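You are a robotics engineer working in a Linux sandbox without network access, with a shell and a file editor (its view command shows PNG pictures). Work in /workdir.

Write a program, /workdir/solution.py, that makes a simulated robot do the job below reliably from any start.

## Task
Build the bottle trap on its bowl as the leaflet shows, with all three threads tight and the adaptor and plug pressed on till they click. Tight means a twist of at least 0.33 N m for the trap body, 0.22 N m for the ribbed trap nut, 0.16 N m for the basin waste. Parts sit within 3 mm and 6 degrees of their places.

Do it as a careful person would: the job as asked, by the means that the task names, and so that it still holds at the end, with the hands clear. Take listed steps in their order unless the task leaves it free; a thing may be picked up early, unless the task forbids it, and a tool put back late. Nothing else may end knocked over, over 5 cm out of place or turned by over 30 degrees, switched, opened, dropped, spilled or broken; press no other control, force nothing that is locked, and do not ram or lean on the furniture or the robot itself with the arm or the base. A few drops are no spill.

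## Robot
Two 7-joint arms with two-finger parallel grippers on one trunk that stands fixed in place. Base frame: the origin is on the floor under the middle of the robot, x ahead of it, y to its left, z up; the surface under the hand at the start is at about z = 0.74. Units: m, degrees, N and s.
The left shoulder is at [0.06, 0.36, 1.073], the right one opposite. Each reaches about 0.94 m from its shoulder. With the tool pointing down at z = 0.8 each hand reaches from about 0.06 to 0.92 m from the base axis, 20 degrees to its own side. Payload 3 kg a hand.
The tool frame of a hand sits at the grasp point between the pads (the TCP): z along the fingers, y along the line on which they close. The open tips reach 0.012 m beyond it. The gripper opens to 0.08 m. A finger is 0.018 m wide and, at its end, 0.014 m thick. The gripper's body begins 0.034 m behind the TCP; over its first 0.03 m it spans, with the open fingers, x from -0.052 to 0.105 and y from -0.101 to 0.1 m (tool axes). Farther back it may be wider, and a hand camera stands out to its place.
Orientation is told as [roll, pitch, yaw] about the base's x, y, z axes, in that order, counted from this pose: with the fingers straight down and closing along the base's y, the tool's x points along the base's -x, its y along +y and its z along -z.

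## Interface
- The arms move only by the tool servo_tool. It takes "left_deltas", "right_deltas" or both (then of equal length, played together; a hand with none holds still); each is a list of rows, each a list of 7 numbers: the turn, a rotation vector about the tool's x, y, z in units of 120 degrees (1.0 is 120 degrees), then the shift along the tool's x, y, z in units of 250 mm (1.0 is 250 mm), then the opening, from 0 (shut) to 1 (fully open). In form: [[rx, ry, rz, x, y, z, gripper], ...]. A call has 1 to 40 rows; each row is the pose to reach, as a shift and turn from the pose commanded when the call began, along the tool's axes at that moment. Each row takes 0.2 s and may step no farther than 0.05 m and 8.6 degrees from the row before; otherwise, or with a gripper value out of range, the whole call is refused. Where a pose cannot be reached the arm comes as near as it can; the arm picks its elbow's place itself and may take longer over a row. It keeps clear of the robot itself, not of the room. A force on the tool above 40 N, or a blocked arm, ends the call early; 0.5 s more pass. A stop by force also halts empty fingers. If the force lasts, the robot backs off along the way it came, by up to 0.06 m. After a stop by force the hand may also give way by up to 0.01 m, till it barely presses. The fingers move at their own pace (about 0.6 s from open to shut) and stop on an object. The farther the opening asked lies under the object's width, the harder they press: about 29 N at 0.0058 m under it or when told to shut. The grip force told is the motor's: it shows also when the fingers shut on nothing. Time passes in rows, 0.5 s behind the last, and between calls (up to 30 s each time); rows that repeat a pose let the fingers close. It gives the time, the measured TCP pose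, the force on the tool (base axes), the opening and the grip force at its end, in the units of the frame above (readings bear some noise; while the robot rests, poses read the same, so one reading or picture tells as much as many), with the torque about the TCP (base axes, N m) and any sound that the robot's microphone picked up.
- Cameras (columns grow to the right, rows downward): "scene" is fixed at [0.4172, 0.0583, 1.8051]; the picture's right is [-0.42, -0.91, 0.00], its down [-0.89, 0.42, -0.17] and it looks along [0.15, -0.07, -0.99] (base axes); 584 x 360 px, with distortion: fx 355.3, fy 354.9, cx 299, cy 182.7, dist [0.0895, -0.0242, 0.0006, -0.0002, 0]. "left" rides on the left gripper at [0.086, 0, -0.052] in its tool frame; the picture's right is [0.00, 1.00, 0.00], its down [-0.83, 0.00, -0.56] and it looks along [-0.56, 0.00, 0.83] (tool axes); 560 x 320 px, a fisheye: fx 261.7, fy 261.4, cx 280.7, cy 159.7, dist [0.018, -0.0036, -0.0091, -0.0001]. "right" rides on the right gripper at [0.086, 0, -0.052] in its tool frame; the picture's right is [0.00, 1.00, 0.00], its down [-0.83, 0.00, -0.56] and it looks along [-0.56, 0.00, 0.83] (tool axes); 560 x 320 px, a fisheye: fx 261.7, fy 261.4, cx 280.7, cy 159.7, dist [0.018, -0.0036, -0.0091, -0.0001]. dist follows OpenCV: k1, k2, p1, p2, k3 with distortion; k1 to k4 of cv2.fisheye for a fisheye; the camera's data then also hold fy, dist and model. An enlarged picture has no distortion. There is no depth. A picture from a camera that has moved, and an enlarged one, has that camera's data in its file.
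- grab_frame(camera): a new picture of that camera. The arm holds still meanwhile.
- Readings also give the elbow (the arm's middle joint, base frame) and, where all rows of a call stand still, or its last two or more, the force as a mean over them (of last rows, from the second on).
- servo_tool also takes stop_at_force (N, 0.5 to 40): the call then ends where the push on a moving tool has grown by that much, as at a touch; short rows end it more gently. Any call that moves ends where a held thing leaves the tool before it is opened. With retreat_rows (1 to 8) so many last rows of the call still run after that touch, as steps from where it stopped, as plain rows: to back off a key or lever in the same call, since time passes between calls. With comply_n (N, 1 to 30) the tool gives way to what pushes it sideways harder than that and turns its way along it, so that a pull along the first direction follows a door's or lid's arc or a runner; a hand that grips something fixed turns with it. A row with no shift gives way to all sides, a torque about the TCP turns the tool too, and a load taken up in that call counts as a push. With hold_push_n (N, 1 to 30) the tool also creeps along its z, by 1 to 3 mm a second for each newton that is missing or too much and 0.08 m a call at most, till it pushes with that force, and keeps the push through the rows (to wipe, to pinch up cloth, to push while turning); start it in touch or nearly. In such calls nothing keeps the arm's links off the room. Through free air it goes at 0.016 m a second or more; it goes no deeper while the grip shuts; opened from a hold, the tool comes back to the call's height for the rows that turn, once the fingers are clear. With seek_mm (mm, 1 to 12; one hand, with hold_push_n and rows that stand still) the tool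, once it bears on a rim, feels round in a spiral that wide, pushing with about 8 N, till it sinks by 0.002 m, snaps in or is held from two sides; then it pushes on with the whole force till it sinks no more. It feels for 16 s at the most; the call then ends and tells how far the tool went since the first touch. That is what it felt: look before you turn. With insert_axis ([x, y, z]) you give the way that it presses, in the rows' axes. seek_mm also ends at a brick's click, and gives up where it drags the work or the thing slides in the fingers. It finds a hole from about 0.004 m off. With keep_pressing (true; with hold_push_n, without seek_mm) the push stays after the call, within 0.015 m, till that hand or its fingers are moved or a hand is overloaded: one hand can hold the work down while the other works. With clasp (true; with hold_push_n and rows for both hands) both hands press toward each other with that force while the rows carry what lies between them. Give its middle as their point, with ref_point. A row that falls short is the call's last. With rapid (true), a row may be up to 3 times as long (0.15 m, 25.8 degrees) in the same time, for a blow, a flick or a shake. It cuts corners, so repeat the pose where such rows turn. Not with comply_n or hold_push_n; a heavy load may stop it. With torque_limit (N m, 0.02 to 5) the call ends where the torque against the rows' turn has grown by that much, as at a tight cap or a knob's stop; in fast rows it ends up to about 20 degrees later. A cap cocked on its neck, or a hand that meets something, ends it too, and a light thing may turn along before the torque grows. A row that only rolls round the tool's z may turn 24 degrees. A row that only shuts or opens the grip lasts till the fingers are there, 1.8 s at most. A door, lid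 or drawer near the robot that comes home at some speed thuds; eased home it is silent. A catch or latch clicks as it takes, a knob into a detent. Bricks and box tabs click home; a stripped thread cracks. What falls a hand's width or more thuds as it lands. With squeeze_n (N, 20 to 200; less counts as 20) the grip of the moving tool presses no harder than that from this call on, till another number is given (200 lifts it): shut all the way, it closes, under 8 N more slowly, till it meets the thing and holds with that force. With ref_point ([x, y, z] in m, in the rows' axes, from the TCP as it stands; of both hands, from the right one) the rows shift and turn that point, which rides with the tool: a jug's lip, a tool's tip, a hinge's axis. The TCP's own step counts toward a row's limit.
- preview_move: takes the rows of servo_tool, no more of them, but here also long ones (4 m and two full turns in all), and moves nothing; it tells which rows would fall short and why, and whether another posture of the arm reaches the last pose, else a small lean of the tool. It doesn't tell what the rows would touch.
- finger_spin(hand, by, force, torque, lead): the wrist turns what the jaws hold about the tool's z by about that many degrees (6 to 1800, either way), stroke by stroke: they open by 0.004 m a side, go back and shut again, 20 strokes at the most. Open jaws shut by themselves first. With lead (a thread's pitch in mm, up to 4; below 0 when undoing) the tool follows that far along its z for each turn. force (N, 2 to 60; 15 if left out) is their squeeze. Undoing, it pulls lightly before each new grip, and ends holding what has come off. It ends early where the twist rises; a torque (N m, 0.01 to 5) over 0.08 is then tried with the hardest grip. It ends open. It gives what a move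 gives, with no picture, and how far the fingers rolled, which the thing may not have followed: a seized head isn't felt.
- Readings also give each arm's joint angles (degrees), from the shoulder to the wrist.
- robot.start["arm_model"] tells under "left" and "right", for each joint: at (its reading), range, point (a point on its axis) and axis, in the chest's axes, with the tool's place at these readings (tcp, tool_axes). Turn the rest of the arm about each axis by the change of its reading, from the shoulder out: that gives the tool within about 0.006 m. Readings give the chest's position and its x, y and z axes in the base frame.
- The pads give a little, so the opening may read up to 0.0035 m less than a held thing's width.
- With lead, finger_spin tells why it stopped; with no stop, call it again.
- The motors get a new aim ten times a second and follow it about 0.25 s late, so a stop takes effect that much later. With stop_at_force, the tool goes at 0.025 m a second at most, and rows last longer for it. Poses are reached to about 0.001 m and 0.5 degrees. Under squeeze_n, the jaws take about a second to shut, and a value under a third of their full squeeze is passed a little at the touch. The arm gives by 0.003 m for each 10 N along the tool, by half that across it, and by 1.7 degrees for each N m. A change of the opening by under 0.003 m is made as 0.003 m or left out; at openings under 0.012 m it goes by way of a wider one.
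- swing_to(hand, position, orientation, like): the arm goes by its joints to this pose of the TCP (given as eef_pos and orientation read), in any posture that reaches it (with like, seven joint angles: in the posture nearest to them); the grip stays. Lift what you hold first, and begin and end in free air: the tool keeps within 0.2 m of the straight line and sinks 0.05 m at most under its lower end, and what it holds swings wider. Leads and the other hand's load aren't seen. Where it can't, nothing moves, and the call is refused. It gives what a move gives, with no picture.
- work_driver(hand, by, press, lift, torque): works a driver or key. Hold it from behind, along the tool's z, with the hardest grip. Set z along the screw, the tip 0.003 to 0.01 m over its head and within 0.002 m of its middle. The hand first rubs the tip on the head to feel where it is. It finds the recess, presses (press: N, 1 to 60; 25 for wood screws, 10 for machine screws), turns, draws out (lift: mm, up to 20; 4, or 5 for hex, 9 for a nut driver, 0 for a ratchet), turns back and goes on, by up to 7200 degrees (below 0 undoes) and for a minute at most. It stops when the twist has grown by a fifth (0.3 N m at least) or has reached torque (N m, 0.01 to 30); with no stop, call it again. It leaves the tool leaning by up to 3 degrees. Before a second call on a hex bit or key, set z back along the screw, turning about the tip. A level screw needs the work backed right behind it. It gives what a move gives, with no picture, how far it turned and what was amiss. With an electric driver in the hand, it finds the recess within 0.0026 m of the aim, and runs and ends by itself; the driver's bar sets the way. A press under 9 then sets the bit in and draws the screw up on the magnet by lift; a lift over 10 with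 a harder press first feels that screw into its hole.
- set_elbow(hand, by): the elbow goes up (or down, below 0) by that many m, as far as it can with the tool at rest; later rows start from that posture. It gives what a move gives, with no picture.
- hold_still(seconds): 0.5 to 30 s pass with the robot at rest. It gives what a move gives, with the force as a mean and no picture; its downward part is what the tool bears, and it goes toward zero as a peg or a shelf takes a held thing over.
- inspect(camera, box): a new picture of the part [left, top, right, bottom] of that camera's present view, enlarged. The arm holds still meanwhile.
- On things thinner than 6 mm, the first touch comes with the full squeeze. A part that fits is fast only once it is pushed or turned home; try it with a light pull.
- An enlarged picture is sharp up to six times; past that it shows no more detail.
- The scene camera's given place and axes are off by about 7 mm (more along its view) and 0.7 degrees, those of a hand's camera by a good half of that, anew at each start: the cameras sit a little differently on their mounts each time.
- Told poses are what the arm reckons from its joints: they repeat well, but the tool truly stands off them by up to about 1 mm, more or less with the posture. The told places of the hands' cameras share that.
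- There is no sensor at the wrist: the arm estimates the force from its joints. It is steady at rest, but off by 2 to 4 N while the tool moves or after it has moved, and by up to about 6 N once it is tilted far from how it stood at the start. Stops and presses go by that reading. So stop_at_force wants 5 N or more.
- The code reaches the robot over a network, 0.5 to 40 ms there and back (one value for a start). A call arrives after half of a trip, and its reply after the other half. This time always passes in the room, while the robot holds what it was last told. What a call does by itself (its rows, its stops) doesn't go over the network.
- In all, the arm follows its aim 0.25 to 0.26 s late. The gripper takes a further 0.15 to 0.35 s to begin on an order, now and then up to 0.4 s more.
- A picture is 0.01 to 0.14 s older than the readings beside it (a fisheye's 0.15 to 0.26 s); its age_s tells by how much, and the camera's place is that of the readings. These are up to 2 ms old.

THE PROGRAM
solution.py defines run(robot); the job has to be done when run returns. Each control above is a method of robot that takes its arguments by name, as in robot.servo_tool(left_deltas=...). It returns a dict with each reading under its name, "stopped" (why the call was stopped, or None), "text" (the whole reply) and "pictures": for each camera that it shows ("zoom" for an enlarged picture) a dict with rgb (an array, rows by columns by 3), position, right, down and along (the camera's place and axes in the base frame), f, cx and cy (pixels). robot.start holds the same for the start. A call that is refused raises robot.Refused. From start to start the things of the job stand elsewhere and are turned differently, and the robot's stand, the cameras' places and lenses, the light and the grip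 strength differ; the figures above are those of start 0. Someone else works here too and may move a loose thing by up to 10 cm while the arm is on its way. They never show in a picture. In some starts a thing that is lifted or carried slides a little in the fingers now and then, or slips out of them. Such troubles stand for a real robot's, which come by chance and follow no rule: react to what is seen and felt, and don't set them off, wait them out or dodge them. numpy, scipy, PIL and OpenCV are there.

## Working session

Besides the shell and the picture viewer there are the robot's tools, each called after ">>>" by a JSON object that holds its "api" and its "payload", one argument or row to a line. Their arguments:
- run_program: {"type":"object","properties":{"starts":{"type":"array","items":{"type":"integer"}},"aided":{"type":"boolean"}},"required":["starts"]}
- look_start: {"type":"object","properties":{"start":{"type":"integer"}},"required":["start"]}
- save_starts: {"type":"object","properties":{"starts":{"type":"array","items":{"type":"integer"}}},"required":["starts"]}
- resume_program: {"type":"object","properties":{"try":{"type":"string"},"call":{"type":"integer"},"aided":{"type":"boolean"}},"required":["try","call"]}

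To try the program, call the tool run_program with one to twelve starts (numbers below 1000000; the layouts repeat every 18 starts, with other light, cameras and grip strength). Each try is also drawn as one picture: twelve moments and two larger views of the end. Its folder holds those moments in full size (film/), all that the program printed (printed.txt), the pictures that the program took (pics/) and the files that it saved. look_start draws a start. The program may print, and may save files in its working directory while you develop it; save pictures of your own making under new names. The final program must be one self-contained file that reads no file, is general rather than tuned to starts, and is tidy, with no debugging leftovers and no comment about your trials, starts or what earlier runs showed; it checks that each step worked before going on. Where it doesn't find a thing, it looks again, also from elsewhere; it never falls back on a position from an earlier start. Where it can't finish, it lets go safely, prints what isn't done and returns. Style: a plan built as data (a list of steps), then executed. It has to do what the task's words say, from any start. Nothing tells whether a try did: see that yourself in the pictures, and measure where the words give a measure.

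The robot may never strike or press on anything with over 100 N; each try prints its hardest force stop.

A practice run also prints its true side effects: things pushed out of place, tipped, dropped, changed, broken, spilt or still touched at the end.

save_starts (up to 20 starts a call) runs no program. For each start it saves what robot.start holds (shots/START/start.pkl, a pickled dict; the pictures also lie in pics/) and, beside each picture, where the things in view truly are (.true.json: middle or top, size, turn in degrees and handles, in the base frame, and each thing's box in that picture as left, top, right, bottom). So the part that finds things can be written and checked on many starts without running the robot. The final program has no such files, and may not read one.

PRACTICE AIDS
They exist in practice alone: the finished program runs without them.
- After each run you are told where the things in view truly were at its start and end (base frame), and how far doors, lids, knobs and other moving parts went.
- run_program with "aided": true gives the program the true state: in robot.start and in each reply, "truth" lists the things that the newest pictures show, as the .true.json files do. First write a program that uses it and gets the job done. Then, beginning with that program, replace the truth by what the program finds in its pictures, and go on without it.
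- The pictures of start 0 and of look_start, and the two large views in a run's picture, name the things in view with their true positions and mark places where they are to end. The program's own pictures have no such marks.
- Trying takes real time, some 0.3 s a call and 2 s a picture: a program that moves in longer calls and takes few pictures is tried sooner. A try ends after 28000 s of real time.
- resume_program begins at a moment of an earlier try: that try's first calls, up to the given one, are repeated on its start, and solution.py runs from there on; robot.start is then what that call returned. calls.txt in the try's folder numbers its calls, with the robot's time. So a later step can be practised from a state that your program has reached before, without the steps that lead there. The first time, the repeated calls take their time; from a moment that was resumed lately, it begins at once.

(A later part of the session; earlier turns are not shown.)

```bash
cd /workdir && cat src/c_vision.py src/d_arms.py
```

```text
# ---------------------------------------------------------------- seeing

def gradient(layers, blur):
    """Each pixel's slope in whichever layer is the steepest there."""
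    layers = cv2.GaussianBlur(layers, (0, 0), blur)
    slopes = np.stack([cv2.Sobel(layers, -1, 1, 0), cv2.Sobel(layers, -1, 0, 1)], -1)
    return np.take_along_axis(slopes, length(slopes).argmax(2)[..., None, None], 2)[:, :, 0]


class Picture:
    """A hand camera's picture, kept as distances to the nearest edge of each direction."""
    DIRECTIONS = 12

    def __init__(self, data, camera):
        self.camera, self.rgb = camera, data["rgb"]
        self.told = np.eye(4)
        self.told[:3] = np.c_[data["right"], data["down"], data["along"], data["position"]]
        self.focus, self.centre, self.fisheye = float(data["f"]), (float(data["cx"]), float(data["cy"])), data.get("dist")
        self.size = self.rgb.shape[1::-1]
        light = np.sqrt(self.rgb + np.float32(10)) @ np.float32([[0.33, 0.6], [0.33, 0], [0.33, -0.6]])
        fine, broad = (gradient(light, blur * (1 if self.fisheye is None else 0.6)) for blur in (1.2, 3.5))
        floor = max(0.3, 3 * np.percentile(length(fine), 30))
        crisp = length(fine) - length(broad) > floor / 2
        dx, dy = np.moveaxis(np.int16(200 * fine), 2, 0).copy()
        edge = crisp & (cv2.Canny(dx, dy, 200 * floor, 320 * floor, L2gradient=True) > 0)
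        direction = np.arctan2(dy, dx) / np.pi * self.DIRECTIONS
        self.distance = np.full((self.DIRECTIONS, *edge.shape), 255, np.uint8)
        for k, layer in enumerate(self.distance):
            alike = edge & (np.abs((direction - k + self.DIRECTIONS / 2) % self.DIRECTIONS - self.DIRECTIONS / 2) < 1.2)
            layer[1:-1, 1:-1] = np.minimum(4 * cv2.distanceTransform(np.uint8(~alike), cv2.DIST_L2, 3), 255)[1:-1, 1:-1]

    @property
    def pose(self):
        return self.told @ twist(self.camera.error)

    def project(self, points, offsets=None):
        """Columns and rows of these points; with offsets, one set for each."""
        pose = self.pose
        local = np.float32(pose[:3, :3].T @ (np.atleast_2d(points) - pose[:3, 3]).T)
        if offsets is not None:
            local = local[:, None] + np.float32(offsets @ pose[:3, :3]).T[..., None]
        if self.fisheye is None:
            gain = self.focus / np.maximum(local[2], MM)
        else:
            aside = np.hypot(local[0], local[1]) + 1e-9
            angle = np.arctan2(aside, local[2])
            gain = self.focus * angle * np.polyval([*self.fisheye[::-1], 1], angle ** 2) / aside
        return local[0] * gain + self.centre[0], local[1] * gain + self.centre[1]

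    def pixels(self, points):
        return np.stack(self.project(points), -1)

    def read(self, layers, u, v, layer=0):
        """The values of a stack of layers at these columns and rows."""
        u, v = (np.clip(x + 0.5, 0, size - 1).astype(np.int32) for x, size in zip((u, v), self.size))
        return layers.take((layer * self.size[1] + v) * self.size[0] + u)

    def shows(self, points, margin=0.0):
        pixels, margin = self.pixels(points), 2 + margin * self.scale(points)[..., None]
        return ((pixels > margin) & (pixels < np.subtract(self.size, 1) - margin)).all(-1)

    def scale(self, points):
        """Pixels to a metre at these points."""
        return self.focus / length(points - self.pose[:3, 3])

    def normals(self, points, directions):
        """The picture's directions across these edges, and the layers that hold such edges."""
        normals = unit(self.pixels(points + 0.2 * MM * directions) - self.pixels(points))[:, ::-1] * (1, -1)
        angles = np.arctan2(normals[:, 1], normals[:, 0])
        return normals, np.int32(np.round(angles / np.pi * self.DIRECTIONS) % self.DIRECTIONS)

    def likeness(self, shape, pose, offsets, slack):
        """For each offset of the pose, the share of the shape's edges that the picture has too."""
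        points, directions = shape.sketch(apply(inverse(pose), self.pose[:3, 3]))
        points, directions = apply(pose, points), directions @ pose[:3, :3].T
        gaps = self.read(self.distance, *self.project(points, offsets), self.normals(points, directions)[1])
        limit = min(250, int(4 + 4 * slack * self.scale(pose[:3, 3])))
        return 1 - np.minimum(gaps, limit).mean(1) / limit

    def colour(self, points):
        """The usual lightness, redness and blueness at those of the points that are in view."""
        u, v = self.pixels(points)[self.shows(points)].round().astype(int).T
        return np.median(np.log(self.rgb[v, u] + 5.0) @ [[0.33, 1, 0], [0.33, -1, -1], [0.33, 0, 1]], 0)

    def pairs(self, shape, pose, covers, reach):
        """The shape's edge points in view, their normals, and the nearest edge pixel across each."""
        eye = self.pose[:3, 3]
        points, directions = shape.edges(apply(inverse(pose), eye))
        points, directions = apply(pose, points), directions @ pose[:3, :3].T
        seen = self.shows(points)
        for other, place in covers:
            seen[seen] = ~other.hides(apply(inverse(place), points[seen]), apply(inverse(place), eye))
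        points, (normals, layers) = points[seen], self.normals(points[seen], directions[seen])
        steps = np.arange(0, 1.5 + reach * self.scale(pose[:3, 3]), 0.5)
        probes = np.round(self.pixels(points)[:, None] + normals[:, None] * np.c_[steps, -steps].reshape(-1, 1))
        hits = self.read(self.distance, probes[..., 0], probes[..., 1], layers[:, None]) == 0
        return points, normals, probes[np.arange(len(points)), hits.argmax(1)], hits.any(1)


@dataclass
class Camera:
    """How far a hand camera sits from its told place, as a twist in its own axes."""
    error: np.ndarray


def fit(shape, pose, pictures, doubt, covers=(), reaches=(2.5, 1.6, 1.0, 0.7)):
    """Move the shape till its edges lie on those of the pictures; gives the share that does, and the pose.

    doubt tells how far the pose may be off along and about the base's axes (mm, degrees)."""
    stiffness = np.multiply(doubt, [MM] * 3 + [np.pi / 180] * 3) ** -2.0
    change, share = np.zeros(6), 0.0
    for reach in np.multiply(reaches, MM):
        middle = apply(pose, shape.middle)
        slopes, misses, count = [], [], 0
        for picture in pictures:
            points, normals, targets, matched = picture.pairs(shape, pose, covers, reach)
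            count += len(points)
            points, normals, targets = points[matched], normals[matched], targets[matched]
            pixels, scale = picture.pixels(points), picture.scale(middle)
            pull = np.stack([((picture.pixels(points + 0.2 * MM * axis) - pixels) * normals).sum(1)
                             for axis in np.eye(3)], 1) / (0.2 * MM * scale)
            slopes.append(np.c_[pull, np.cross(points - middle, pull)])
            misses.append(((targets - pixels) * normals).sum(1) / scale)
        slopes, misses = np.vstack(slopes), np.concatenate(misses)
        if len(misses) < 20:
            return 0.0, pose
        step = np.zeros(6)
        for _ in range(5):
            weights = (1 + ((misses - slopes @ step) / (0.6 * reach)) ** 2) ** -2 / MM ** 2
            step = np.linalg.solve(slopes.T * weights @ slopes + np.diag(stiffness),
                                   slopes.T @ (weights * misses) - stiffness * change)
        change += step
        pose = shift(*middle) @ twist(step) @ shift(*-middle) @ pose
        share = (np.abs(misses - slopes @ step) < 0.7 * reach).sum() / count
    return share, pose


def slide(shape, poses, picture, reach, step):
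    """Each pose slid level, by up to reach, to where it best matches the picture, with that match."""
    level = lattice(*[span(-reach, reach, step)] * 2, [0])
    scores = [picture.likeness(shape, pose, level, step) for pose in poses]
    return [(score.max(), shift(*level[score.argmax()]) @ pose, picture) for score, pose in zip(scores, poses)]


def sound(shape, pose, picture, pictures, depth, step):
    """The pose moved along one picture's line of sight to where it best matches all of them."""
    sight = unit(apply(pose, shape.middle) - picture.pose[:3, 3])
    near = lattice(*[[-step / 2, 0, step / 2]] * 2, [0])
    offsets = (span(-depth, depth, step)[:, None, None] * sight + near).reshape(-1, 3)
    scores = sum(other.likeness(shape, pose, offsets, step) for other in pictures)
    return shift(*offsets[scores.argmax()]) @ pose


def best_of(matches, count):
    return sorted(matches, key=lambda match: -match[0])[:count]


def match(shape, guesses, picture, covers, reach, doubt):
    """The share and pose of the shape's best match within reach of these guesses in one close picture."""
    sight = unit(apply(guesses[0], shape.middle) - picture.pose[:3, 3])
    poses = [shift(*depth * sight) @ pose for pose in guesses for depth in span(-reach, reach, 4 * MM)]
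    starts = [sound(shape, pose, picture, [picture], 3 * MM, MM)
              for _, pose, _ in best_of(slide(shape, poses, picture, reach, 1.5 * MM), 5)]
    return best_of([fit(shape, pose, [picture], doubt, covers) for pose in guesses[:1] + starts], 1)[0]


def hunt(part, stances, pictures, places, wood, taken):
    """Where a part may be round these places, away from those that are taken: shares and poses, the best first."""
    shape, starts, found = part.shape, [], []
    for place in places:
        views = [picture for picture in pictures if picture.shows(place, 0.02)]
        for picture in sorted(views, key=lambda view: -view.scale(place) * (1 + view.shows(place, 0.07)))[:2]:
            starts += best_of(slide(shape, [shift(*place) @ stance for stance in stances], picture, 0.045, 3 * MM), 4)
    starts = [start for start in starts if not taken(apply(start[1], shape.middle))]
    for _, pose, picture in best_of(starts, 6 if len(stances) == 1 else 14):
        views = [view for view in pictures if view is picture or view.shows(apply(pose, shape.middle), 0.025)]
        pose = fit(shape, sound(shape, pose, picture, views, 20 * MM, 2 * MM), views, (8, 8, 8, 10, 10, 10),
                   reaches=(4, 3, 2, 1.5))[1]
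        shares = [0.0]
        for view in views:
            share, seen = fit(shape, pose, [view], (1, 1, 0.3, 1, 1, 1), reaches=(2, 1.2, 1.0))
            if share > 0.3 and view.shows(wood).any() and part.looks_like(view.colour(apply(seen, shape.skin)) - view.colour(wood)):
                shares.append(share)
        shares.sort(reverse=True)
        found.append((np.mean(shares[:2]) if len(views) > 1 else 0.8 * shares[0], pose))
    found = best_of(found, len(found))
    middles = [apply(pose, shape.middle) for _, pose in found]
    return [find for k, find in enumerate(found) if all(length(middles[k] - middle) > 0.02 for middle in middles[:k])]


def find_board(pictures):
    """The share and pose of the board's best match in wide pictures."""
    guesses = [shift(0.63, 0, TABLE + 0.012) @ turn("z", bearing) for bearing in range(-12, 13, 3)]
    starts = [start for picture in pictures for start in best_of(slide(BOARD, guesses, picture, 0.25, 7 * MM), 2)]
    share, pose = best_of([fit(BOARD, pose, pictures, (20, 20, 0.1, 0.01, 0.01, 3), reaches=(10, 7, 5, 4))
                           for _, pose, _ in starts], 1)[0]
    return share, aligned(pose, shift(*pose[:2, 3], TABLE + 0.012))


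def find_leaflet(pictures, board):
    """The leaflet's pose behind the board: where its sheet is the palest against what lies round it."""
    sheet = apply(LEAFLET.place, lattice([0], span(-0.2, 0.2, 0.04), span(0.005, 0.15, 0.03)))
    sheet = sheet[(sheet[:, 2] < 0.01) | (np.abs(sheet[:, 1]) > 0.19)]
    around = sheet + np.where(sheet[:, 2:] < 0.01, [-0.015, 0, 0], np.sign(sheet) * [0, 0.02, 0])
    offsets = lattice(span(0.11, 0.3, 0.005), span(-0.3, 0.3, 0.005), [-0.012])
    matches = []
    for bearing in range(-9, 10, 3):
        pose = board @ turn("z", bearing)
        score = sum(sign * picture.read(np.log(picture.rgb[..., 2] + 20.0), *picture.project(apply(pose, points), offsets)).mean(1)
                    for picture in pictures for sign, points in ((1, sheet), (-1, around)))
        matches.append((score.max() / len(pictures), shift(*offsets[score.argmax()]) @ pose))
    return best_of(matches, 1)[0]


def calibrate(camera, sightings, height):
    """Find a camera's mount from where one fixed point seemed to be in its pictures; gives that point."""
    local = [apply(inverse(picture.pose), point) for picture, point in sightings]

    def misses(unknown):
        error, point = unknown[:6], unknown[6:]
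        gaps = [apply(inverse(picture.told @ twist(error)), point) - seen
                for (picture, _), seen in zip(sightings, local)]
        return np.r_[np.ravel(gaps / (np.array([0.3, 0.3, 1.0]) * MM)), (point[2] - height) / MM,
                     error / [6 * MM, 6 * MM, 15 * MM, 0.015, 0.015, 0.015]]

    solution = least_squares(misses, np.r_[camera.error, sightings[0][1]], loss="soft_l1", x_scale=MM).x
    camera.error = solution[:6]
    return solution[6:]
# ---------------------------------------------------------------- the arms

LENS = np.array([0.086, 0, -0.052])
WIDEST = 0.08
HAND = np.vstack([Box(low, high, grain=8).skin for low, high in (
    ((-23, -101, -112), (23, 101, -34)), ((-54, -18, -84), (-23, 18, -46)), ((74, -18, -88), (113, 18, -48)),
    ((23, -18, -104), (85, 18, -72)), ((-40, -100, -160), (40, 100, -112)), ((-50, -50, -260), (50, 50, -112)))])


class Mishap(Exception):
    """Something did not go as meant; the step may try again."""


class Drop(Mishap):
    def __init__(self, name, pose):
        super().__init__(f"the {PARTS[name].title} slipped out of the fingers")
        self.name, self.pose = name, pose


@lru_cache(maxsize=None)
def fingers(millimetres):
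    """The fingers at that opening, in the tool's frame."""
    half = millimetres / 2
    return Shape(*(Box((-width, half, low), (width, half + thick, high), place=turn("z", side))
                   for side in (0, 180)
                   for width, thick, low, high in ((6, 12, 9, 12), (9, 15, -3, 9), (10, 20, -15, -3), (11, 26, -34, -15))))


def gripper(opening):
    return np.vstack([HAND, fingers(round(opening / MM)).skin])


class Linkage:
    """An arm's joints, to tell beforehand which poses it reaches and how easily."""
    SEEDS = np.radians([[0, 20, 0, 120, roll, 50, spin] for roll in (-100, 0, 100) for spin in (-150, -45, 60)])

    def __init__(self, model, chest):
        self.rest, (self.low, self.high) = np.radians(model["at"]), np.radians(model["range"]).T
        self.points, self.axes = apply(chest, np.array(model["point"])), unit(np.array(model["axis"])) @ chest[:3, :3].T
        self.tool = np.eye(4)
        self.tool[:3] = chest[:3] @ np.r_[np.c_[np.transpose(model["tool_axes"]), model["tcp"]], [[0, 0, 0, 1]]]

    def forward(self, joints):
        """For each posture the tool's pose, and each joint's place and axis."""
        turned, moved = np.tile(np.eye(3), (len(joints), 1, 1)), np.zeros((len(joints), 3))
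        places, axes = [], []
        for point, axis, angles in zip(self.points, self.axes, (joints - self.rest).T):
            places.append(moved + turned @ point)
            axes.append(turned @ axis)
            turned = turned @ Rotation.from_rotvec(angles[:, None] * axis).as_matrix()
            moved = places[-1] - turned @ point
        poses = np.tile(np.eye(4), (len(joints), 1, 1))
        poses[:, :3, :3], poses[:, :3, 3] = turned, moved
        return poses @ self.tool, np.stack(places, 1), np.stack(axes, 1)

    def solve(self, goals):
        """For each goal a posture with the elbow up, and its strain: infinite where there is none."""
        joints, goals = np.tile(self.SEEDS, (len(goals), 1)), np.repeat(goals, len(self.SEEDS), 0)
        for left in range(36, 0, -1):
            poses, places, axes = self.forward(joints)
            miss = np.c_[goals[:, :3, 3] - poses[:, :3, 3],
                         0.3 * Rotation.from_matrix(goals[:, :3, :3] @ poses[:, :3, :3].transpose(0, 2, 1)).as_rotvec()]
            slopes = np.concatenate([np.cross(axes, poses[:, None, :3, 3] - places), 0.3 * axes], 2)
            wish = 0.5 * (np.maximum(self.low + 0.3 - joints, 0) - np.maximum(joints - self.high + 0.3, 0))
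            wish[:, 2] -= 0.3 * joints[:, 2]
            wish *= left > 5
            rest = (miss - (wish[:, None] @ slopes)[:, 0])[..., None]
            step = wish + (slopes @ np.linalg.solve(slopes.transpose(0, 2, 1) @ slopes + 2e-4 * np.eye(6), rest))[..., 0]
            joints = np.clip(joints + step / np.maximum(1, np.abs(step).max(1, keepdims=True) / 0.4), self.low, self.high)
        room = np.degrees(np.minimum(joints - self.low, self.high - joints))
        stretch = length(places[:, 5] - places[:, 1])
        strain = (np.maximum(0, 40 - np.delete(room, 3, 1)).sum(1) / 20 + np.maximum(0, stretch - 0.64) / 0.04
                  + np.maximum(0, 0.45 - joints[:, 5]) * 5 + 0.3 * np.abs(joints[:, 4]) + np.abs(joints[:, 2]))
        strain[(length(miss) > MM) | (room.min(1) < 12) | (stretch > 0.712)] = np.inf
        best = strain.reshape(-1, len(self.SEEDS)).argmin(1) + np.arange(0, len(goals), len(self.SEEDS))
        return joints[best], strain[best]


@dataclass
class Load:
    """A part in the fingers: its pose in the tool's frame and the opening that it leaves."""
    name: str
    pose: np.ndarray
    width: float


class Arm:
    """One arm's controls. pose is the measured pose of its tool, aim the commanded one."""

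    def __init__(self, robot, side):
        self.robot, self.side, self.sign = robot, side, 1 if side == "left" else -1
        chest = shift(*robot.start["chest position"])
        chest[:3, :3] = np.transpose(robot.start["chest axes"])
        self.linkage = Linkage(robot.start["arm_model"][side], chest)
        self.camera, self.load, self.engaged = Camera(np.zeros(6)), None, False
        self.home = shift(0.36, 0.56 * self.sign, 1.15) @ turn("z", 30 * self.sign) @ DOWN
        self.read(robot.start)
        self.aim, self.opening = self.pose, min(self.width, WIDEST)

    def read(self, reply):
        self.pose = shift(*reply[f"{self.side}_eef_pos"]) @ turn("xyz", reply[f"{self.side}_orientation"]) @ DOWN
        self.joints, self.width = np.radians(reply[f"{self.side}_joint angles"]), reply[f"{self.side}_width"]
        self.twist = np.dot(reply[f"{self.side}_torque"], self.pose[:3, 2])

    def call(self, control, **arguments):
        try:
            reply = getattr(self.robot, control)(**arguments)
        except self.robot.Refused as refusal:
            raise Mishap(f"{control} was refused: {refusal}") from None
        if f"{self.side}_eef_pos" in reply:
            self.read(reply)
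        return reply

    def check_load(self, reply):
        if self.load and ("left the tool" in reply["text"] or self.width < 0.5 * self.load.width):
            load, self.load = self.load, None
            raise Drop(load.name, self.pose @ load.pose)

    def follow(self, poses, **options):
        """Play these poses as rows; gives the last reply."""
        for first in range(0, len(poses), 40):
            start, batch = self.aim, poses[first:first + 40]
            changes = [untwist(inverse(start) @ pose) for pose in batch]
            rows = [[*np.degrees(change[3:]) / 120, *change[:3] / 0.25, self.opening / WIDEST] for change in changes]
            reply = self.call("servo_tool", **{f"{self.side}_deltas": np.array(rows).tolist()}, **options)
            self.aim = batch[-1]
            if "on the row's line" in reply["text"]:
                way = unit(batch[-1][:3, 3] - start[:3, 3])
                self.aim = moved_to(self.aim, start[:3, 3] + way * np.dot(self.pose[:3, 3] - start[:3, 3], way))
            elif reply["stopped"] or not near(self.pose, batch[-1], 5 * MM, 4):
                self.aim = self.pose
            self.check_load(reply)
            if self.aim is not batch[-1]:
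                break
        return reply

    def rows_to(self, goal, step, start=None):
        start = self.aim if start is None else start
        distance, degrees = apart(start, goal)
        count = max(1, int(np.ceil(max(distance / step, degrees / 7))))
        return [between(start, goal, (k + 1) / count) for k in range(count)]

    def glide(self, poses):
        """Go through free air along these rows; tells whether the tool got there."""
        reply = self.follow(poses + poses[-1:])
        if reply["stopped"] and "reach" not in reply["stopped"]:
            raise Mishap(f"the {self.side} arm was stopped: {reply['stopped']}")
        if not near(self.pose, self.aim, MM, 0.7):
            self.aim = self.pose
        return near(self.pose, poses[-1], 5 * MM, 3)

    def move(self, goal, step=0.03):
        if not self.glide(self.rows_to(goal, step)):
            raise Mishap(f"the {self.side} arm fell short")

    def swing(self, goal, joints):
        orientation = Rotation.from_matrix((goal @ DOWN)[:3, :3]).as_euler("xyz", degrees=True)
        reply = self.call("swing_to", hand=self.side, position=goal[:3, 3].tolist(), orientation=orientation.tolist(),
                          like=np.degrees(joints).tolist())
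        self.aim = goal if near(self.pose, goal, MM, 0.7) else self.pose
        self.check_load(reply)

    def feel(self, goal, force=6, step=3 * MM):
        """Go straight toward the goal, slower at the end, till the tool meets that force; gives the reply."""
        last = between(goal, self.aim, min(1, 0.01 / max(apart(goal, self.aim)[0], MM)))
        return self.follow(self.rows_to(last, step) + self.rows_to(goal, min(step, 1.5 * MM), last), stop_at_force=force)

    def rise(self, height):
        self.move(raised(self.aim, height), 0.015)

    def set_jaws(self, opening, squeeze=200):
        if abs(opening - self.opening) > MM:
            self.opening, self.load = min(opening, WIDEST), None
            self.follow([self.aim] * (2 if opening else 3), squeeze_n=squeeze)

    def spin(self, **arguments):
        reply = self.call("finger_spin", hand=self.side, **arguments)
        self.aim, self.opening = self.pose, min(self.width, WIDEST)
        wound, eased = self.linkage.forward(self.joints * [[1] * 7, [1] * 6 + [0.85]])[0]
        self.move(self.aim @ inverse(wound) @ eased)
        return reply

    def mean_twist(self):
        """The torque about the fingers' line while the tool rests."""
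        twists = []
        for _ in range(3):
            self.call("hold_still", seconds=0.5)
            twists.append(self.twist)
        return np.mean(twists)

    def viewpoint(self, point, distance, yaw, lean, slant):
        """The pose, leaning outward, that has the point that far from the camera and slant degrees off the fingers."""
        x, y, _ = point - self.linkage.points[1]
        return (shift(*point) @ turn("z", np.degrees(np.arctan2(y, x))) @ turn("y", -lean) @ turn("z", yaw) @ DOWN
                @ shift(*(-LENS - distance * turn("y", -slant)[:3, 2])))

    def look(self, point, radius):
        """An enlarged picture of what lies within that radius of the point."""
        x, y, z = apply(inverse(self.pose @ shift(*LENS) @ turn("y", -34.3)), point)
        lens = self.robot.start["pictures"][self.side]
        size = np.array(lens["rgb"].shape[1::-1])
        centre = unit(np.array([y, -x])) * np.arctan2(np.hypot(x, y), z) * lens["f"] + (lens["cx"], lens["cy"])
        half = np.clip(lens["f"] * np.arctan(radius / length(np.array([x, y, z]))), 47, size[1] / 2 - 1)
        centre = np.clip(centre, half, size - half)
        box = np.r_[centre - half, centre + half].astype(int).tolist()
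        return Picture(self.call("inspect", camera=self.side, box=box)["pictures"]["zoom"], self.camera)

    def look_wide(self):
        return Picture(self.call("grab_frame", camera=self.side)["pictures"][self.side], self.camera)
```

```bash
cd /workdir && cat src/e_bench.py src/g_plan.py
```

```text
# ---------------------------------------------------------------- the bench

class Relief:
    """The heights of all that stands on the table. What is clear of it can go straight up and down."""
    CELL, CORNER, SIZE = 2 * MM, (0.1, -0.9), (600, 900)

    def __init__(self, points, floor):
        self.heights, self.grown = np.full(self.SIZE, floor, np.float32), {}
        np.maximum.at(self.heights, self.cells(points), np.float32(points[:, 2]))

    def cells(self, points):
        return tuple(np.clip((points[..., k] - self.CORNER[k]) / self.CELL, 0, self.SIZE[k] - 1).astype(int) for k in (0, 1))

    def height(self, points, margin):
        """The greatest height within that margin of each point."""
        size = 2 * round(margin / self.CELL) + 1
        if size not in self.grown:
            self.grown[size] = cv2.dilate(self.heights, cv2.getStructuringElement(cv2.MORPH_ELLIPSE, (size, size)))
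        return self.grown[size][self.cells(points)]

    def clearance(self, poses, points, margin):
        """For each pose, how far these points of the tool could still sink."""
        clouds = (apply(pose, points) for pose in poses)
        return np.array([(cloud[:, 2] - self.height(cloud, margin)).min() for cloud in clouds])


class Bench:
    """Where all things stand. poses has the parts that are found and in no hand, stack the names of those
    that are mounted, and hints the places where the others were last known."""

    def __init__(self):
        self.board = self.leaflet = None
        self.poses, self.stack, self.hints = {}, ["bowl"], {}

    def note(self, name, pose, straight=4):
        """Take down a loose part's pose. One within so many degrees of straight is set level on what is under it."""
        shape = PARTS[name].shape
        if min(tilt(pose), 180 - tilt(pose)) < straight:
            x, y, z = apply(pose, shape.middle)
            ground = self.ground(np.array([x, y, z])) + shape.height / 2
            middle = shift(x, y, ground if abs(ground - z) < 6 * MM else z) @ (DOWN if tilt(pose) > 90 else np.eye(4))
            pose = aligned(pose, middle @ shift(*-shape.middle))
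        self.poses[name] = pose

    def ground(self, point):
        """The height of the peg, the board or the table under a point."""
        local = apply(inverse(self.board), point)[:2]
        if any(length(local - peg.place[:2, 3]) < 0.012 for peg in PEGS):
            return self.board[2, 3] + 9 * MM
        return self.board[2, 3] if BOARD.solids[0].contains(np.r_[local, -MM]) else TABLE

    def lose(self, name, pose):
        self.poses.pop(name, None)
        self.hints[name] = moved_to(self.board, [*pose[:2, 3], self.board[2, 3]])

    def loose(self):
        return [name for name in self.poses if name not in self.stack]

    def middle(self, name):
        return apply(self.poses[name], PARTS[name].shape.middle)

    def skin(self, name):
        return apply(self.poses[name], PARTS[name].shape.skin)

    def top(self, names):
        return max([self.skin(name)[:, 2].max() for name in names], default=TABLE + 0.04)

    def seat(self, onto, height):
        """The level pose over a mounted part, that many mm above the bowl's foot."""
        x, y, _ = apply(self.poses[onto], UP * PARTS[onto].shape.height)
        return shift(x, y, self.board[2, 3] + height * MM)

    def on_peg(self, name):
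        return tilt(self.poses[name]) < 4 and self.ground(self.middle(name)) > self.board[2, 3]

    def covers(self, name, point):
        """The other parts that may hide some of what is at this point."""
        return [(PARTS[other].shape, pose) for other, pose in self.poses.items()
                if other != name and length((self.middle(other) - point)[:2]) < 0.12]

    def wood(self):
        return apply(self.board, lattice(span(-0.17, 0.1, 0.015), span(-0.41, 0.41, 0.015), [0]))

    def taken(self, point):
        """Whether the leaflet or a known part is at this point."""
        x, y, _ = apply(inverse(self.leaflet), point)
        return (x > 0 and abs(y) < 0.21) or any(length(self.middle(name) - point) < 0.025 for name in self.poses)

    def relief(self, without=(), floor=TABLE, more=()):
        points = [self.skin(name) for name in self.poses if name not in without] + [np.zeros((1, 3)), *more]
        if self.board is not None:
            points += [apply(self.board, thing.skin) for thing in (BOARD, SOCKET, *PEGS)] + [apply(self.leaflet, LEAFLET.skin)]
        return Relief(np.vstack(points), floor)

    def free_spot(self, point):
        """A level pose on a bare stretch of the board, near the point and well off the bowl."""
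        spots = lattice(span(-0.14, 0.05, 0.015), span(-0.36, 0.36, 0.015), [0])
        spots = apply(self.board, spots[length(spots) > 0.16])
        relief = self.relief()
        crowding = sum(relief.height(spots, margin) > self.board[2, 3] + MM for margin in (0.036, 0.05, 0.064))
        return shift(*spots[np.argmin(crowding + length(spots - point))])


@dataclass
class Grip:
    """A way to take a part: at a band (radius, height in mm), closing along the direction across, with the
    fingers leaning off the part's axis. A pinch takes a ring's wall, that many mm off its middle."""
    band: tuple
    across: np.ndarray
    lean: float = 0
    pinch: float = 0

    @property
    def opening(self):
        return (14 if self.pinch else 2 * self.band[0] + 16) * MM

    def on(self, pose):
        """The tool's pose for a part at this pose."""
        axis, frame = pose[:3, 2], pose.copy()
        ahead = unit(np.cross(self.across, axis))
        frame[:3, :2] = np.c_[ahead, np.cross(axis, ahead)]
        frame = frame @ shift(0, self.pinch * MM, self.band[1] * MM)
        if self.pinch:
            frame = aligned(frame, shift(*frame[:3, 3]))
        return frame @ turn("y", self.lean) @ DOWN @ shift(0, 0, -4 * MM)

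    def held(self):
        """The pose of a part that is held so, in the tool's frame."""
        return inverse(replace(self, across=np.eye(3)[1]).on(np.eye(4)))

    def suits(self, pose):
        """Whether it comes from above, closes across a lying part, and pinches a slanted ring at its high side."""
        slope, slant = self.across @ pose[:3, 2], length(pose[:2, 2])
        if self.pinch:
            return pose[2, 2] > 0.5 and np.sign(self.pinch) * slope < 1e-6 - 0.95 * slant
        return (slant < 0.6 or abs(slope) < 0.14) and tilt(self.on(pose)) > 110

    def awkwardness(self, pose):
        return (min(abs(self.lean), 180 - abs(self.lean)) ** 2 + (180 - tilt(self.on(pose))) ** 2) / 500
# ---------------------------------------------------------------- the plan (heights in mm above the bowl's foot)

@dataclass(frozen=True)
class Survey:
    name = None

    def __str__(self):
        return "find the board and the parts"

    def do(self, fitter):
        fitter.survey()


@dataclass(frozen=True)
class Clear:
    """Move away the loose parts that are within radius of the bowl's axis and reach above height."""
    radius: float
    height: float
    name = None

    def __str__(self):
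        return "make room round the bowl"

    def do(self, fitter):
        bench = fitter.bench
        for arm in fitter.arms:
            if arm.load:
                fitter.set_down(arm, bench.free_spot(arm.pose[:3, 3]))
        for name in [name for name in PARTS if name not in bench.stack]:
            if name not in bench.poses:
                fitter.search(name)
            points = apply(inverse(bench.board), bench.skin(name)) / MM
            if np.any((length(points[:, :2]) < self.radius) & (points[:, 2] > self.height)):
                spot = bench.free_spot(bench.middle(name))
                fitter.set_down(fitter.fetch(name, spot), spot)


@dataclass(frozen=True)
class Put:
    """Set a part onto another, with its foot at height. The fingers may have to let go play above that."""
    name: str
    onto: str
    height: float
    play: float = 4

    def __str__(self):
        return f"put the {PARTS[self.name].title} onto the {PARTS[self.onto].title}"

    def do(self, fitter):
        bench = fitter.bench
        arm = fitter.fetch(self.name, bench.seat(self.onto, self.height))
        fitter.set_down(arm, bench.seat(self.onto, self.height), self.onto, self.play)
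        bench.stack.append(self.name)
        height, pose = fitter.examine(arm, self.name), bench.poses[self.name]
        if height > self.height + 3.5 or tilt(pose) > 6 or length((pose - bench.seat(self.onto, height))[:2, 3]) > 3.5 * MM:
            bench.stack.remove(self.name)
            raise Mishap(f"the {PARTS[self.name].title} does not sit right")


@dataclass(frozen=True)
class Screw:
    """Turn a part down to height, then tighten it to torque (N m), taking it at band.
    The other hand holds the part that is named in against."""
    name: str
    height: float
    torque: float
    band: tuple
    against: str = None

    def __str__(self):
        return f"screw the {PARTS[self.name].title} tight"

    def do(self, fitter):
        part = PARTS[self.name]
        if self.against:
            fitter.steady(self.against, (21, 9))
        arms = [arm for arm in fitter.arms if not arm.engaged]
        for _ in range(4):
            arm, grip = fitter.stand_over(self.name, part.top, arms)
            fitter.examine(arm, self.name)
            fitter.straddle(arm, self.name, grip)
            arm.spin(by=1500, force=15, torque=0.8 * self.torque, lead=2.5)
            arm.rise(0.05)
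            if fitter.examine(arm, self.name) > self.height + 2:
                continue
            arm, grip = fitter.stand_over(self.name, self.band, [arm])
            fitter.straddle(arm, self.name, grip)
            fitter.clasp(arm, self.name, grip)
            tight = fitter.tighten(arm, self.torque)
            arm.set_jaws(grip.opening)
            arm.rise(HOVER)
            if tight:
                if self.against:
                    fitter.park(arm)
                    fitter.back_off(fitter.other(arm))
                return
        raise Mishap(f"the {part.title} does not get tight")


@dataclass(frozen=True)
class Press:
    """Push a part down to height till it clicks, with the fingertips that many mm apart."""
    name: str
    height: float
    opening: float

    def __str__(self):
        return f"press the {PARTS[self.name].title} on till it clicks"

    def do(self, fitter):
        part = PARTS[self.name]
        arm, grip = fitter.stand_over(self.name, part.top, fitter.arms)
        before = fitter.examine(arm, self.name)
        touch = replace(grip, band=(0, part.shape.height / MM + 8)).on(fitter.bench.poses[self.name])
        touch = aligned(touch @ DOWN, shift(*touch[:3, 3])) @ DOWN
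        arm.set_jaws(self.opening * MM)
        arm.move(raised(touch, 0.005), 0.015)
        reply = arm.feel(raised(touch, (self.height - before - 16) * MM), 33, MM)
        arm.rise(0.05)
        clicked = "snap" in reply["text"] or before < self.height - 99
        if not clicked or fitter.examine(arm, self.name) > self.height + 2.5:
            raise Mishap(f"the {part.title} did not click home")


PLAN = [
    Survey(),
    Put("seal", onto="bowl", height=40),
    Put("dip", onto="bowl", height=20),
    Clear(radius=80, height=53),
    Put("body", onto="dip", height=50),
    Screw("body", height=44, torque=0.52, band=(27.6, 48)),
    Put("pipe", onto="body", height=68),
    Put("cone", onto="pipe", height=120),
    Put("slip", onto="pipe", height=125, play=15),
    Put("nut", onto="pipe", height=117),
    Screw("nut", height=111, torque=0.36, band=(24.4, 13)),
    Put("adaptor", onto="pipe", height=149),
    Press("adaptor", height=138, opening=36),
    Put("waste", onto="adaptor", height=167),
    Screw("waste", height=160, torque=0.29, band=(29.1, 45), against="adaptor"),
    Put("plug", onto="waste", height=185),
    Press("plug", height=184, opening=0),
]
ATTEMPTS = 6


def run(robot):
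    fitter, done, failures = Fitter(robot), [], Counter()
    while len(done) < len(PLAN):
        step = PLAN[len(done)]
        fitter.setbacks = failures[step]
        if failures[step] == ATTEMPTS:
            break
        try:
            step.do(fitter)
            done.append(step)
        except Mishap as mishap:
            print(f"While trying to {step}: {mishap}.")
            failures[step] += 1
            with suppress(Mishap):
                fitter.recover(mishap)
            while done and done[-1].name and done[-1].name not in fitter.bench.stack:
                done.pop()
    fitter.finish()
    for step in PLAN[len(done):]:
        print(f"Not done: {step}.")
    if len(done) == len(PLAN):
        print("The bottle trap is built.")
```

```bash
cd /workdir && sed -n 1,250p src/f_job.py
```

```text
# ---------------------------------------------------------------- getting about and finding things

HEADINGS = [turn("z", bearing)[:3, 1] for bearing in range(0, 360, 15)]
HOVER = 0.07
SURE = 0.5


class Scout:
    """Moves the arms over the bench and keeps the bench up to date with what their cameras see."""

    def __init__(self, robot):
        self.arms, self.bench = [Arm(robot, "left"), Arm(robot, "right")], Bench()
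        self.chance, self.setbacks = np.random.default_rng(0), 0

    def other(self, arm):
        return self.arms[arm is self.arms[0]]

    def nearest(self, point):
        return min(self.arms, key=lambda arm: length(arm.linkage.points[1] - point) + arm.engaged)

    def cruise(self, arm, goal):
        """Go up, over all that is in the way, and down to the goal, turning as the joints allow."""
        (joints,), (strain,) = arm.linkage.solve([goal])
        if np.isinf(strain):
            raise Mishap(f"the {arm.side} arm can't reach there")
        count = 2 + int(max(apart(arm.aim, goal)[0] / 0.03, np.abs(joints - arm.joints).max() / 0.1))
        poses = arm.linkage.forward(np.linspace(arm.joints, joints, count))[0]
        poses[:, :3, 3] = np.linspace(arm.aim[:3, 3], goal[:3, 3], count)
        poses[0], poses[-1] = arm.aim, goal
        points, other = [gripper(arm.width)], self.other(arm)
        if arm.load:
            points.append(apply(arm.load.pose, PARTS[arm.load.name].shape.skin))
        relief = self.bench.relief(floor=self.bench.top(self.bench.loose()),
                                   more=[apply(other.pose, gripper(other.width))] * other.engaged)
        lacking = 0.015 - relief.clearance(poses, np.vstack(points), 0.02)
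        rows_apart = np.abs(np.arange(count) - np.arange(count)[:, None])
        lifts = np.maximum(lacking - 0.02 * np.maximum(rows_apart - 1, 0), 0).max(1)
        rows = [arm.aim]
        for pose in [*map(raised, poses, lifts), goal]:
            rows += arm.rows_to(pose, 0.04, rows[-1])
        if not arm.glide(rows[1:]):
            arm.glide(arm.rows_to(raised(arm.aim, 0.06), 0.02))
            arm.swing(raised(goal, lifts.max() + 0.06), joints)
            arm.move(goal)

    def park(self, arm):
        if not arm.engaged and not near(arm.pose, arm.home, 0.02, 10):
            self.cruise(arm, arm.home)

    def travel(self, arm, goal):
        self.park(self.other(arm))
        self.cruise(arm, goal)

    def rate(self, arm, poses, opening, meant=(), leeway=0.0, approach=UP * HOVER):
        """The cost of each pose: infinite where the hand meets something or the arm can't go.

        The hand may come close to the parts that are meant, and sink into things by leeway."""
        poses, points, others = np.array(poses), gripper(opening), self.bench.relief(meant)
        room = np.minimum(self.bench.relief().clearance(poses, points, 2 * MM), others.clearance(poses, points, 6 * MM))
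        free, costs = room + leeway > 1.5 * MM, np.full(len(poses), np.inf)
        if free.any():
            poses = poses[free]
            strains = arm.linkage.solve(np.r_[poses, shift(*approach) @ poses])[1].reshape(2, -1)
            costs[free] = (strains.mean(0) + 2 * (others.clearance(poses, points, 16 * MM) + leeway < 0)
                           + [apart(arm.pose, pose)[1] / 200 for pose in poses]
                           + self.setbacks * self.chance.random(len(poses)))
        return costs

    def face(self, arm, point, distance, yaws=range(-180, 180, 30), leans=(0, 15, 30, 45), slant=34):
        """Bring the arm's camera to that distance from the point; tells whether it could."""
        for lean in leans:
            poses = [arm.viewpoint(point, distance, yaw, lean, slant) for yaw in yaws]
            costs = self.rate(arm, poses, arm.width, leeway=-0.01, approach=UP * 0.01)
            if np.isfinite(costs.min()):
                self.travel(arm, poses[costs.argmin()])
                return True
        return False

    def covers(self, name, point):
        """All that may hide the named part at this point: other parts, fingers and what they hold."""
        covers = self.bench.covers(name, point)
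        for arm in self.arms:
            if length(arm.pose[:3, 3] - point) < 0.2:
                covers.append((fingers(round(arm.width / MM)), arm.pose))
                if arm.load and arm.load.name != name:
                    covers.append((PARTS[arm.load.name].shape, arm.pose @ arm.load.pose))
        return covers

    def recognise(self, name, guesses, picture, reach, doubt=(4, 4, 4, 6, 6, 6)):
        """The part's pose in a close picture, near one of the guesses; None if it isn't there."""
        shape = PARTS[name].shape
        share, pose = match(shape, guesses, picture, self.covers(name, guesses[0][:3, 3]), reach, doubt)
        return pose if share > SURE else None

    def look_again(self, arm, name):
        """Bring a loose part's pose up to date from close by; tells whether it is about where it was."""
        bench, known = self.bench, self.bench.poses[name]
        pose = self.recognise(name, [known], arm.look(bench.middle(name), PARTS[name].shape.radius + 0.02), 0.012)
        if pose is None:
            bench.lose(name, known)
            return False
        bench.note(name, pose)
        return near(known, bench.poses[name], 0.012, 12)

    def confirm(self, name):
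        middle = self.bench.middle(name)
        if self.face(self.nearest(middle), middle, 0.14 + PARTS[name].shape.radius):
            self.look_again(self.nearest(middle), name)

    def find_bench(self):
        """Find the board and the leaflet from high above."""
        pictures = []
        for ahead, aside in ((0.45, 0.28), (0.55, 0.2), (0.38, 0.36)):
            for arm in self.arms:
                self.cruise(arm, shift(ahead, aside * arm.sign, 1.15) @ turn("y", 10) @ DOWN)
                pictures.append(arm.look_wide())
            share, board = find_board(pictures)
            if share > 0.35:
                self.bench.board, self.bench.leaflet = board, find_leaflet(pictures, board)[1]
                self.bench.poses["bowl"] = board
                return
        raise Mishap("the board is not in sight")

    def calibrate(self, arm):
        """Find how the arm's camera sits, and the bowl, from views of the bowl from several sides."""
        bench, shape, mark = self.bench, PARTS["bowl"].shape, UP * 0.045
        views = ((0.3, 0, (0, 15, 30), 18), (0.19, -80, (0, 15, 30), 34), (0.19, -40, (30, 45), 34),
                 (0.17, 0, (0, 15, 30), 40), (0.19, 40, (20, 35), 28), (0.19, 80, (0, 15, 30), 34))
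        pictures = [arm.look(apply(bench.board, mark), 0.055) for distance, yaw, leans, slant in views
                    if self.face(arm, apply(bench.board, mark), distance, [yaw], leans, slant)]
        for reach in (0.018, 0.006):
            matches = [(picture, *match(shape, [bench.board], picture, [], reach, (5, 5, 5, 1, 1, 1)))
                       for picture in pictures]
            sightings = [(picture, apply(pose, mark)) for picture, share, pose in matches if share > SURE]
            if len(sightings) < 3:
                self.find_bench()
                raise Mishap("the bowl is not in sight")
            point = calibrate(arm.camera, sightings, apply(bench.board, mark)[2])
            bench.board = bench.poses["bowl"] = moved_to(bench.board, [*point[:2], bench.board[2, 3]])

    def scan(self, names, aims, distance, yaws, places):
        """Take pictures of the aims and hunt for these parts in them; gives those that are still missing."""
        bench, pictures = self.bench, []
        for aim in aims:
            arm = self.nearest(aim)
            pictures += [arm.look(aim, 0.48 * distance) for yaw in yaws if self.face(arm, aim, distance, [yaw], slant=26)]
        for upset in (False, True):
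            for name in [name for name in names if name not in bench.poses]:
                part = PARTS[name]
                stances = [pose for pose in part.shape.resting([22, 158] * upset)
                           if (upset or (tilt(pose) < 1 if part.shape.round else 80 < tilt(pose) < 100))
                           and (part.foot or tilt(pose) < 91)]
                for share, pose in hunt(part, stances, pictures, places, bench.wood(), bench.taken)[:2]:
                    if share > 0.3 and name not in bench.poses:
                        bench.note(name, pose, 8)
                        if share < 0.55 or tilt(pose) > 8:
                            self.confirm(name)
        return [name for name in names if name not in bench.poses]

    def scan_bench(self, names, yaw):
        aims = apply(self.bench.board, lattice([-0.05], [0.52, 0.32, 0.11, -0.11, -0.32, -0.52], [0]))
        places = apply(self.bench.board, lattice(span(-0.27, 0.27, 0.09), span(-0.54, 0.54, 0.09), [0]))
        return self.scan(names, aims, 0.45, [yaw], places)

    def search(self, name):
        """Look for a part where it was last known, then everywhere from several sides."""
        hint = self.bench.hints.get(name)
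        if hint is not None and not self.scan([name], [hint[:3, 3]], 0.33, [-40, 40],
                                              apply(hint, lattice(*[span(-0.135, 0.135, 0.09)] * 2, [0]))):
            return
        if all(self.scan_bench([name], yaw) for yaw in self.chance.permutation([-45, 0, 45])):
            raise Mishap(f"the {PARTS[name].title} is not in sight")

    def survey(self):
        self.find_bench()
        for arm in self.arms[::-1]:
            self.calibrate(arm)
        missing = self.scan_bench([name for name in PARTS if name not in self.bench.poses], 0)
        if missing:
            self.scan_bench(missing, 45)


# ---------------------------------------------------------------- handling the parts

class Fitter(Scout):
    """Picks parts up, sets them down and fastens them."""

    def grips(self, name, flipping):
        """The ways to take a loose part, the handiest first, each with the pose that it goes by."""
        part, pose = PARTS[name], self.bench.poses[name]
        poses = [pose] if part.foot else [pose, pose @ shift(*2 * part.shape.middle) @ DOWN]
        if part.wall and not (part.top and self.bench.on_peg(name)):
            kinds = [((0, 5), lean, side * part.wall) for lean in range(-30, 31, 15) for side in (1, -1)]
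        elif flipping:
            kinds = [(part.foot, lean, 0) for lean in (180, 165, -165, 150, -150, 135, -135)]
        else:
            kinds = [(part.top, lean, 0) for lean in range(-90, 91, 15)]
        ways = [(Grip(band, across, lean, pinch), pose) for pose in poses for across in HEADINGS for band, lean, pinch in kinds]
        return sorted([way for way in ways if Grip.suits(*way)], key=lambda way: Grip.awkwardness(*way))

    def placings(self, arm, held, seat, opening):
        """The cost and the tool's pose of the best way to set a held part on its seat."""
        pinched = opening < 0.02
        if pinched:
            seat = moved_to(seat, [*seat[:2, 3], self.bench.relief().height(seat[:3, 3], 0.026) - 3 * MM])
        poses = [seat @ turn("z", bearing) @ inverse(held) for bearing in range(0, 360, 15)]
        costs = self.rate(arm, poses, opening, self.bench.stack, 0.01 * pinched, UP * 0.09)
        return costs.min(), poses[costs.argmin()]

    def choose(self, name, seat):
        """The arm and grip that best take a part to its seat, or with no seat to the other hand; None if none do."""
        ways, onward = self.grips(name, seat is None), {}
        for first in range(0, len(ways), 72):
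            batch, choices = ways[first:first + 72], []
            for arm in self.arms:
                costs = self.rate(arm, [grip.on(pose) for grip, pose in batch], batch[0][0].opening, [name],
                                  0.01 * bool(batch[0][0].pinch))
                for cost, (grip, pose) in zip(costs, batch):
                    kind = arm.side, grip.lean, grip.pinch
                    if np.isfinite(cost) and kind not in onward:
                        onward[kind] = 0 if seat is None else self.placings(arm, grip.held(), seat, grip.opening)[0]
                    choices.append((cost + onward.get(kind, 0) + grip.awkwardness(pose), arm, grip, pose))
            cost, arm, grip, pose = min(choices, key=lambda choice: choice[0])
            if np.isfinite(cost):
                self.bench.poses[name] = pose
                return arm, grip
        return None

    def lever(self, arm, name, grip):
        """Tip a ring that hugs its peg, so that the wall to be pinched stands clear."""
        pose, side = self.bench.poses[name], np.sign(grip.pinch)
        radius = PARTS[name].shape.solids[0].section[:, 0].mean()
        self.straddle(arm, name, Grip((25, 5), grip.across))
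        arm.set_jaws(2 * radius + MM)
        hinge = moved_to(arm.aim @ DOWN, pose[:3, 3] - side * radius * grip.across)
        tipping = hinge @ turn("x", 6 * side) @ inverse(hinge)
        slip = shift(*-3 * MM * side * grip.across)
        arm.follow([tipping @ arm.aim, slip @ tipping @ arm.aim])
        arm.set_jaws(0.066)
        self.bench.poses[name] = slip @ hinge @ turn("x", 9 * side) @ inverse(hinge) @ pose
        arm.rise(0.025)
        arm.move(raised(grip.on(self.bench.poses[name]), HOVER))

    def straddle(self, arm, name, grip):
        """From above, lower the open fingers round a part."""
        goal = grip.on(self.bench.poses[name])
        arm.set_jaws(grip.opening)
        arm.move(raised(goal, 0.045))
        for _ in range(2):
            arm.feel(goal, 5 if grip.pinch else 7)
```

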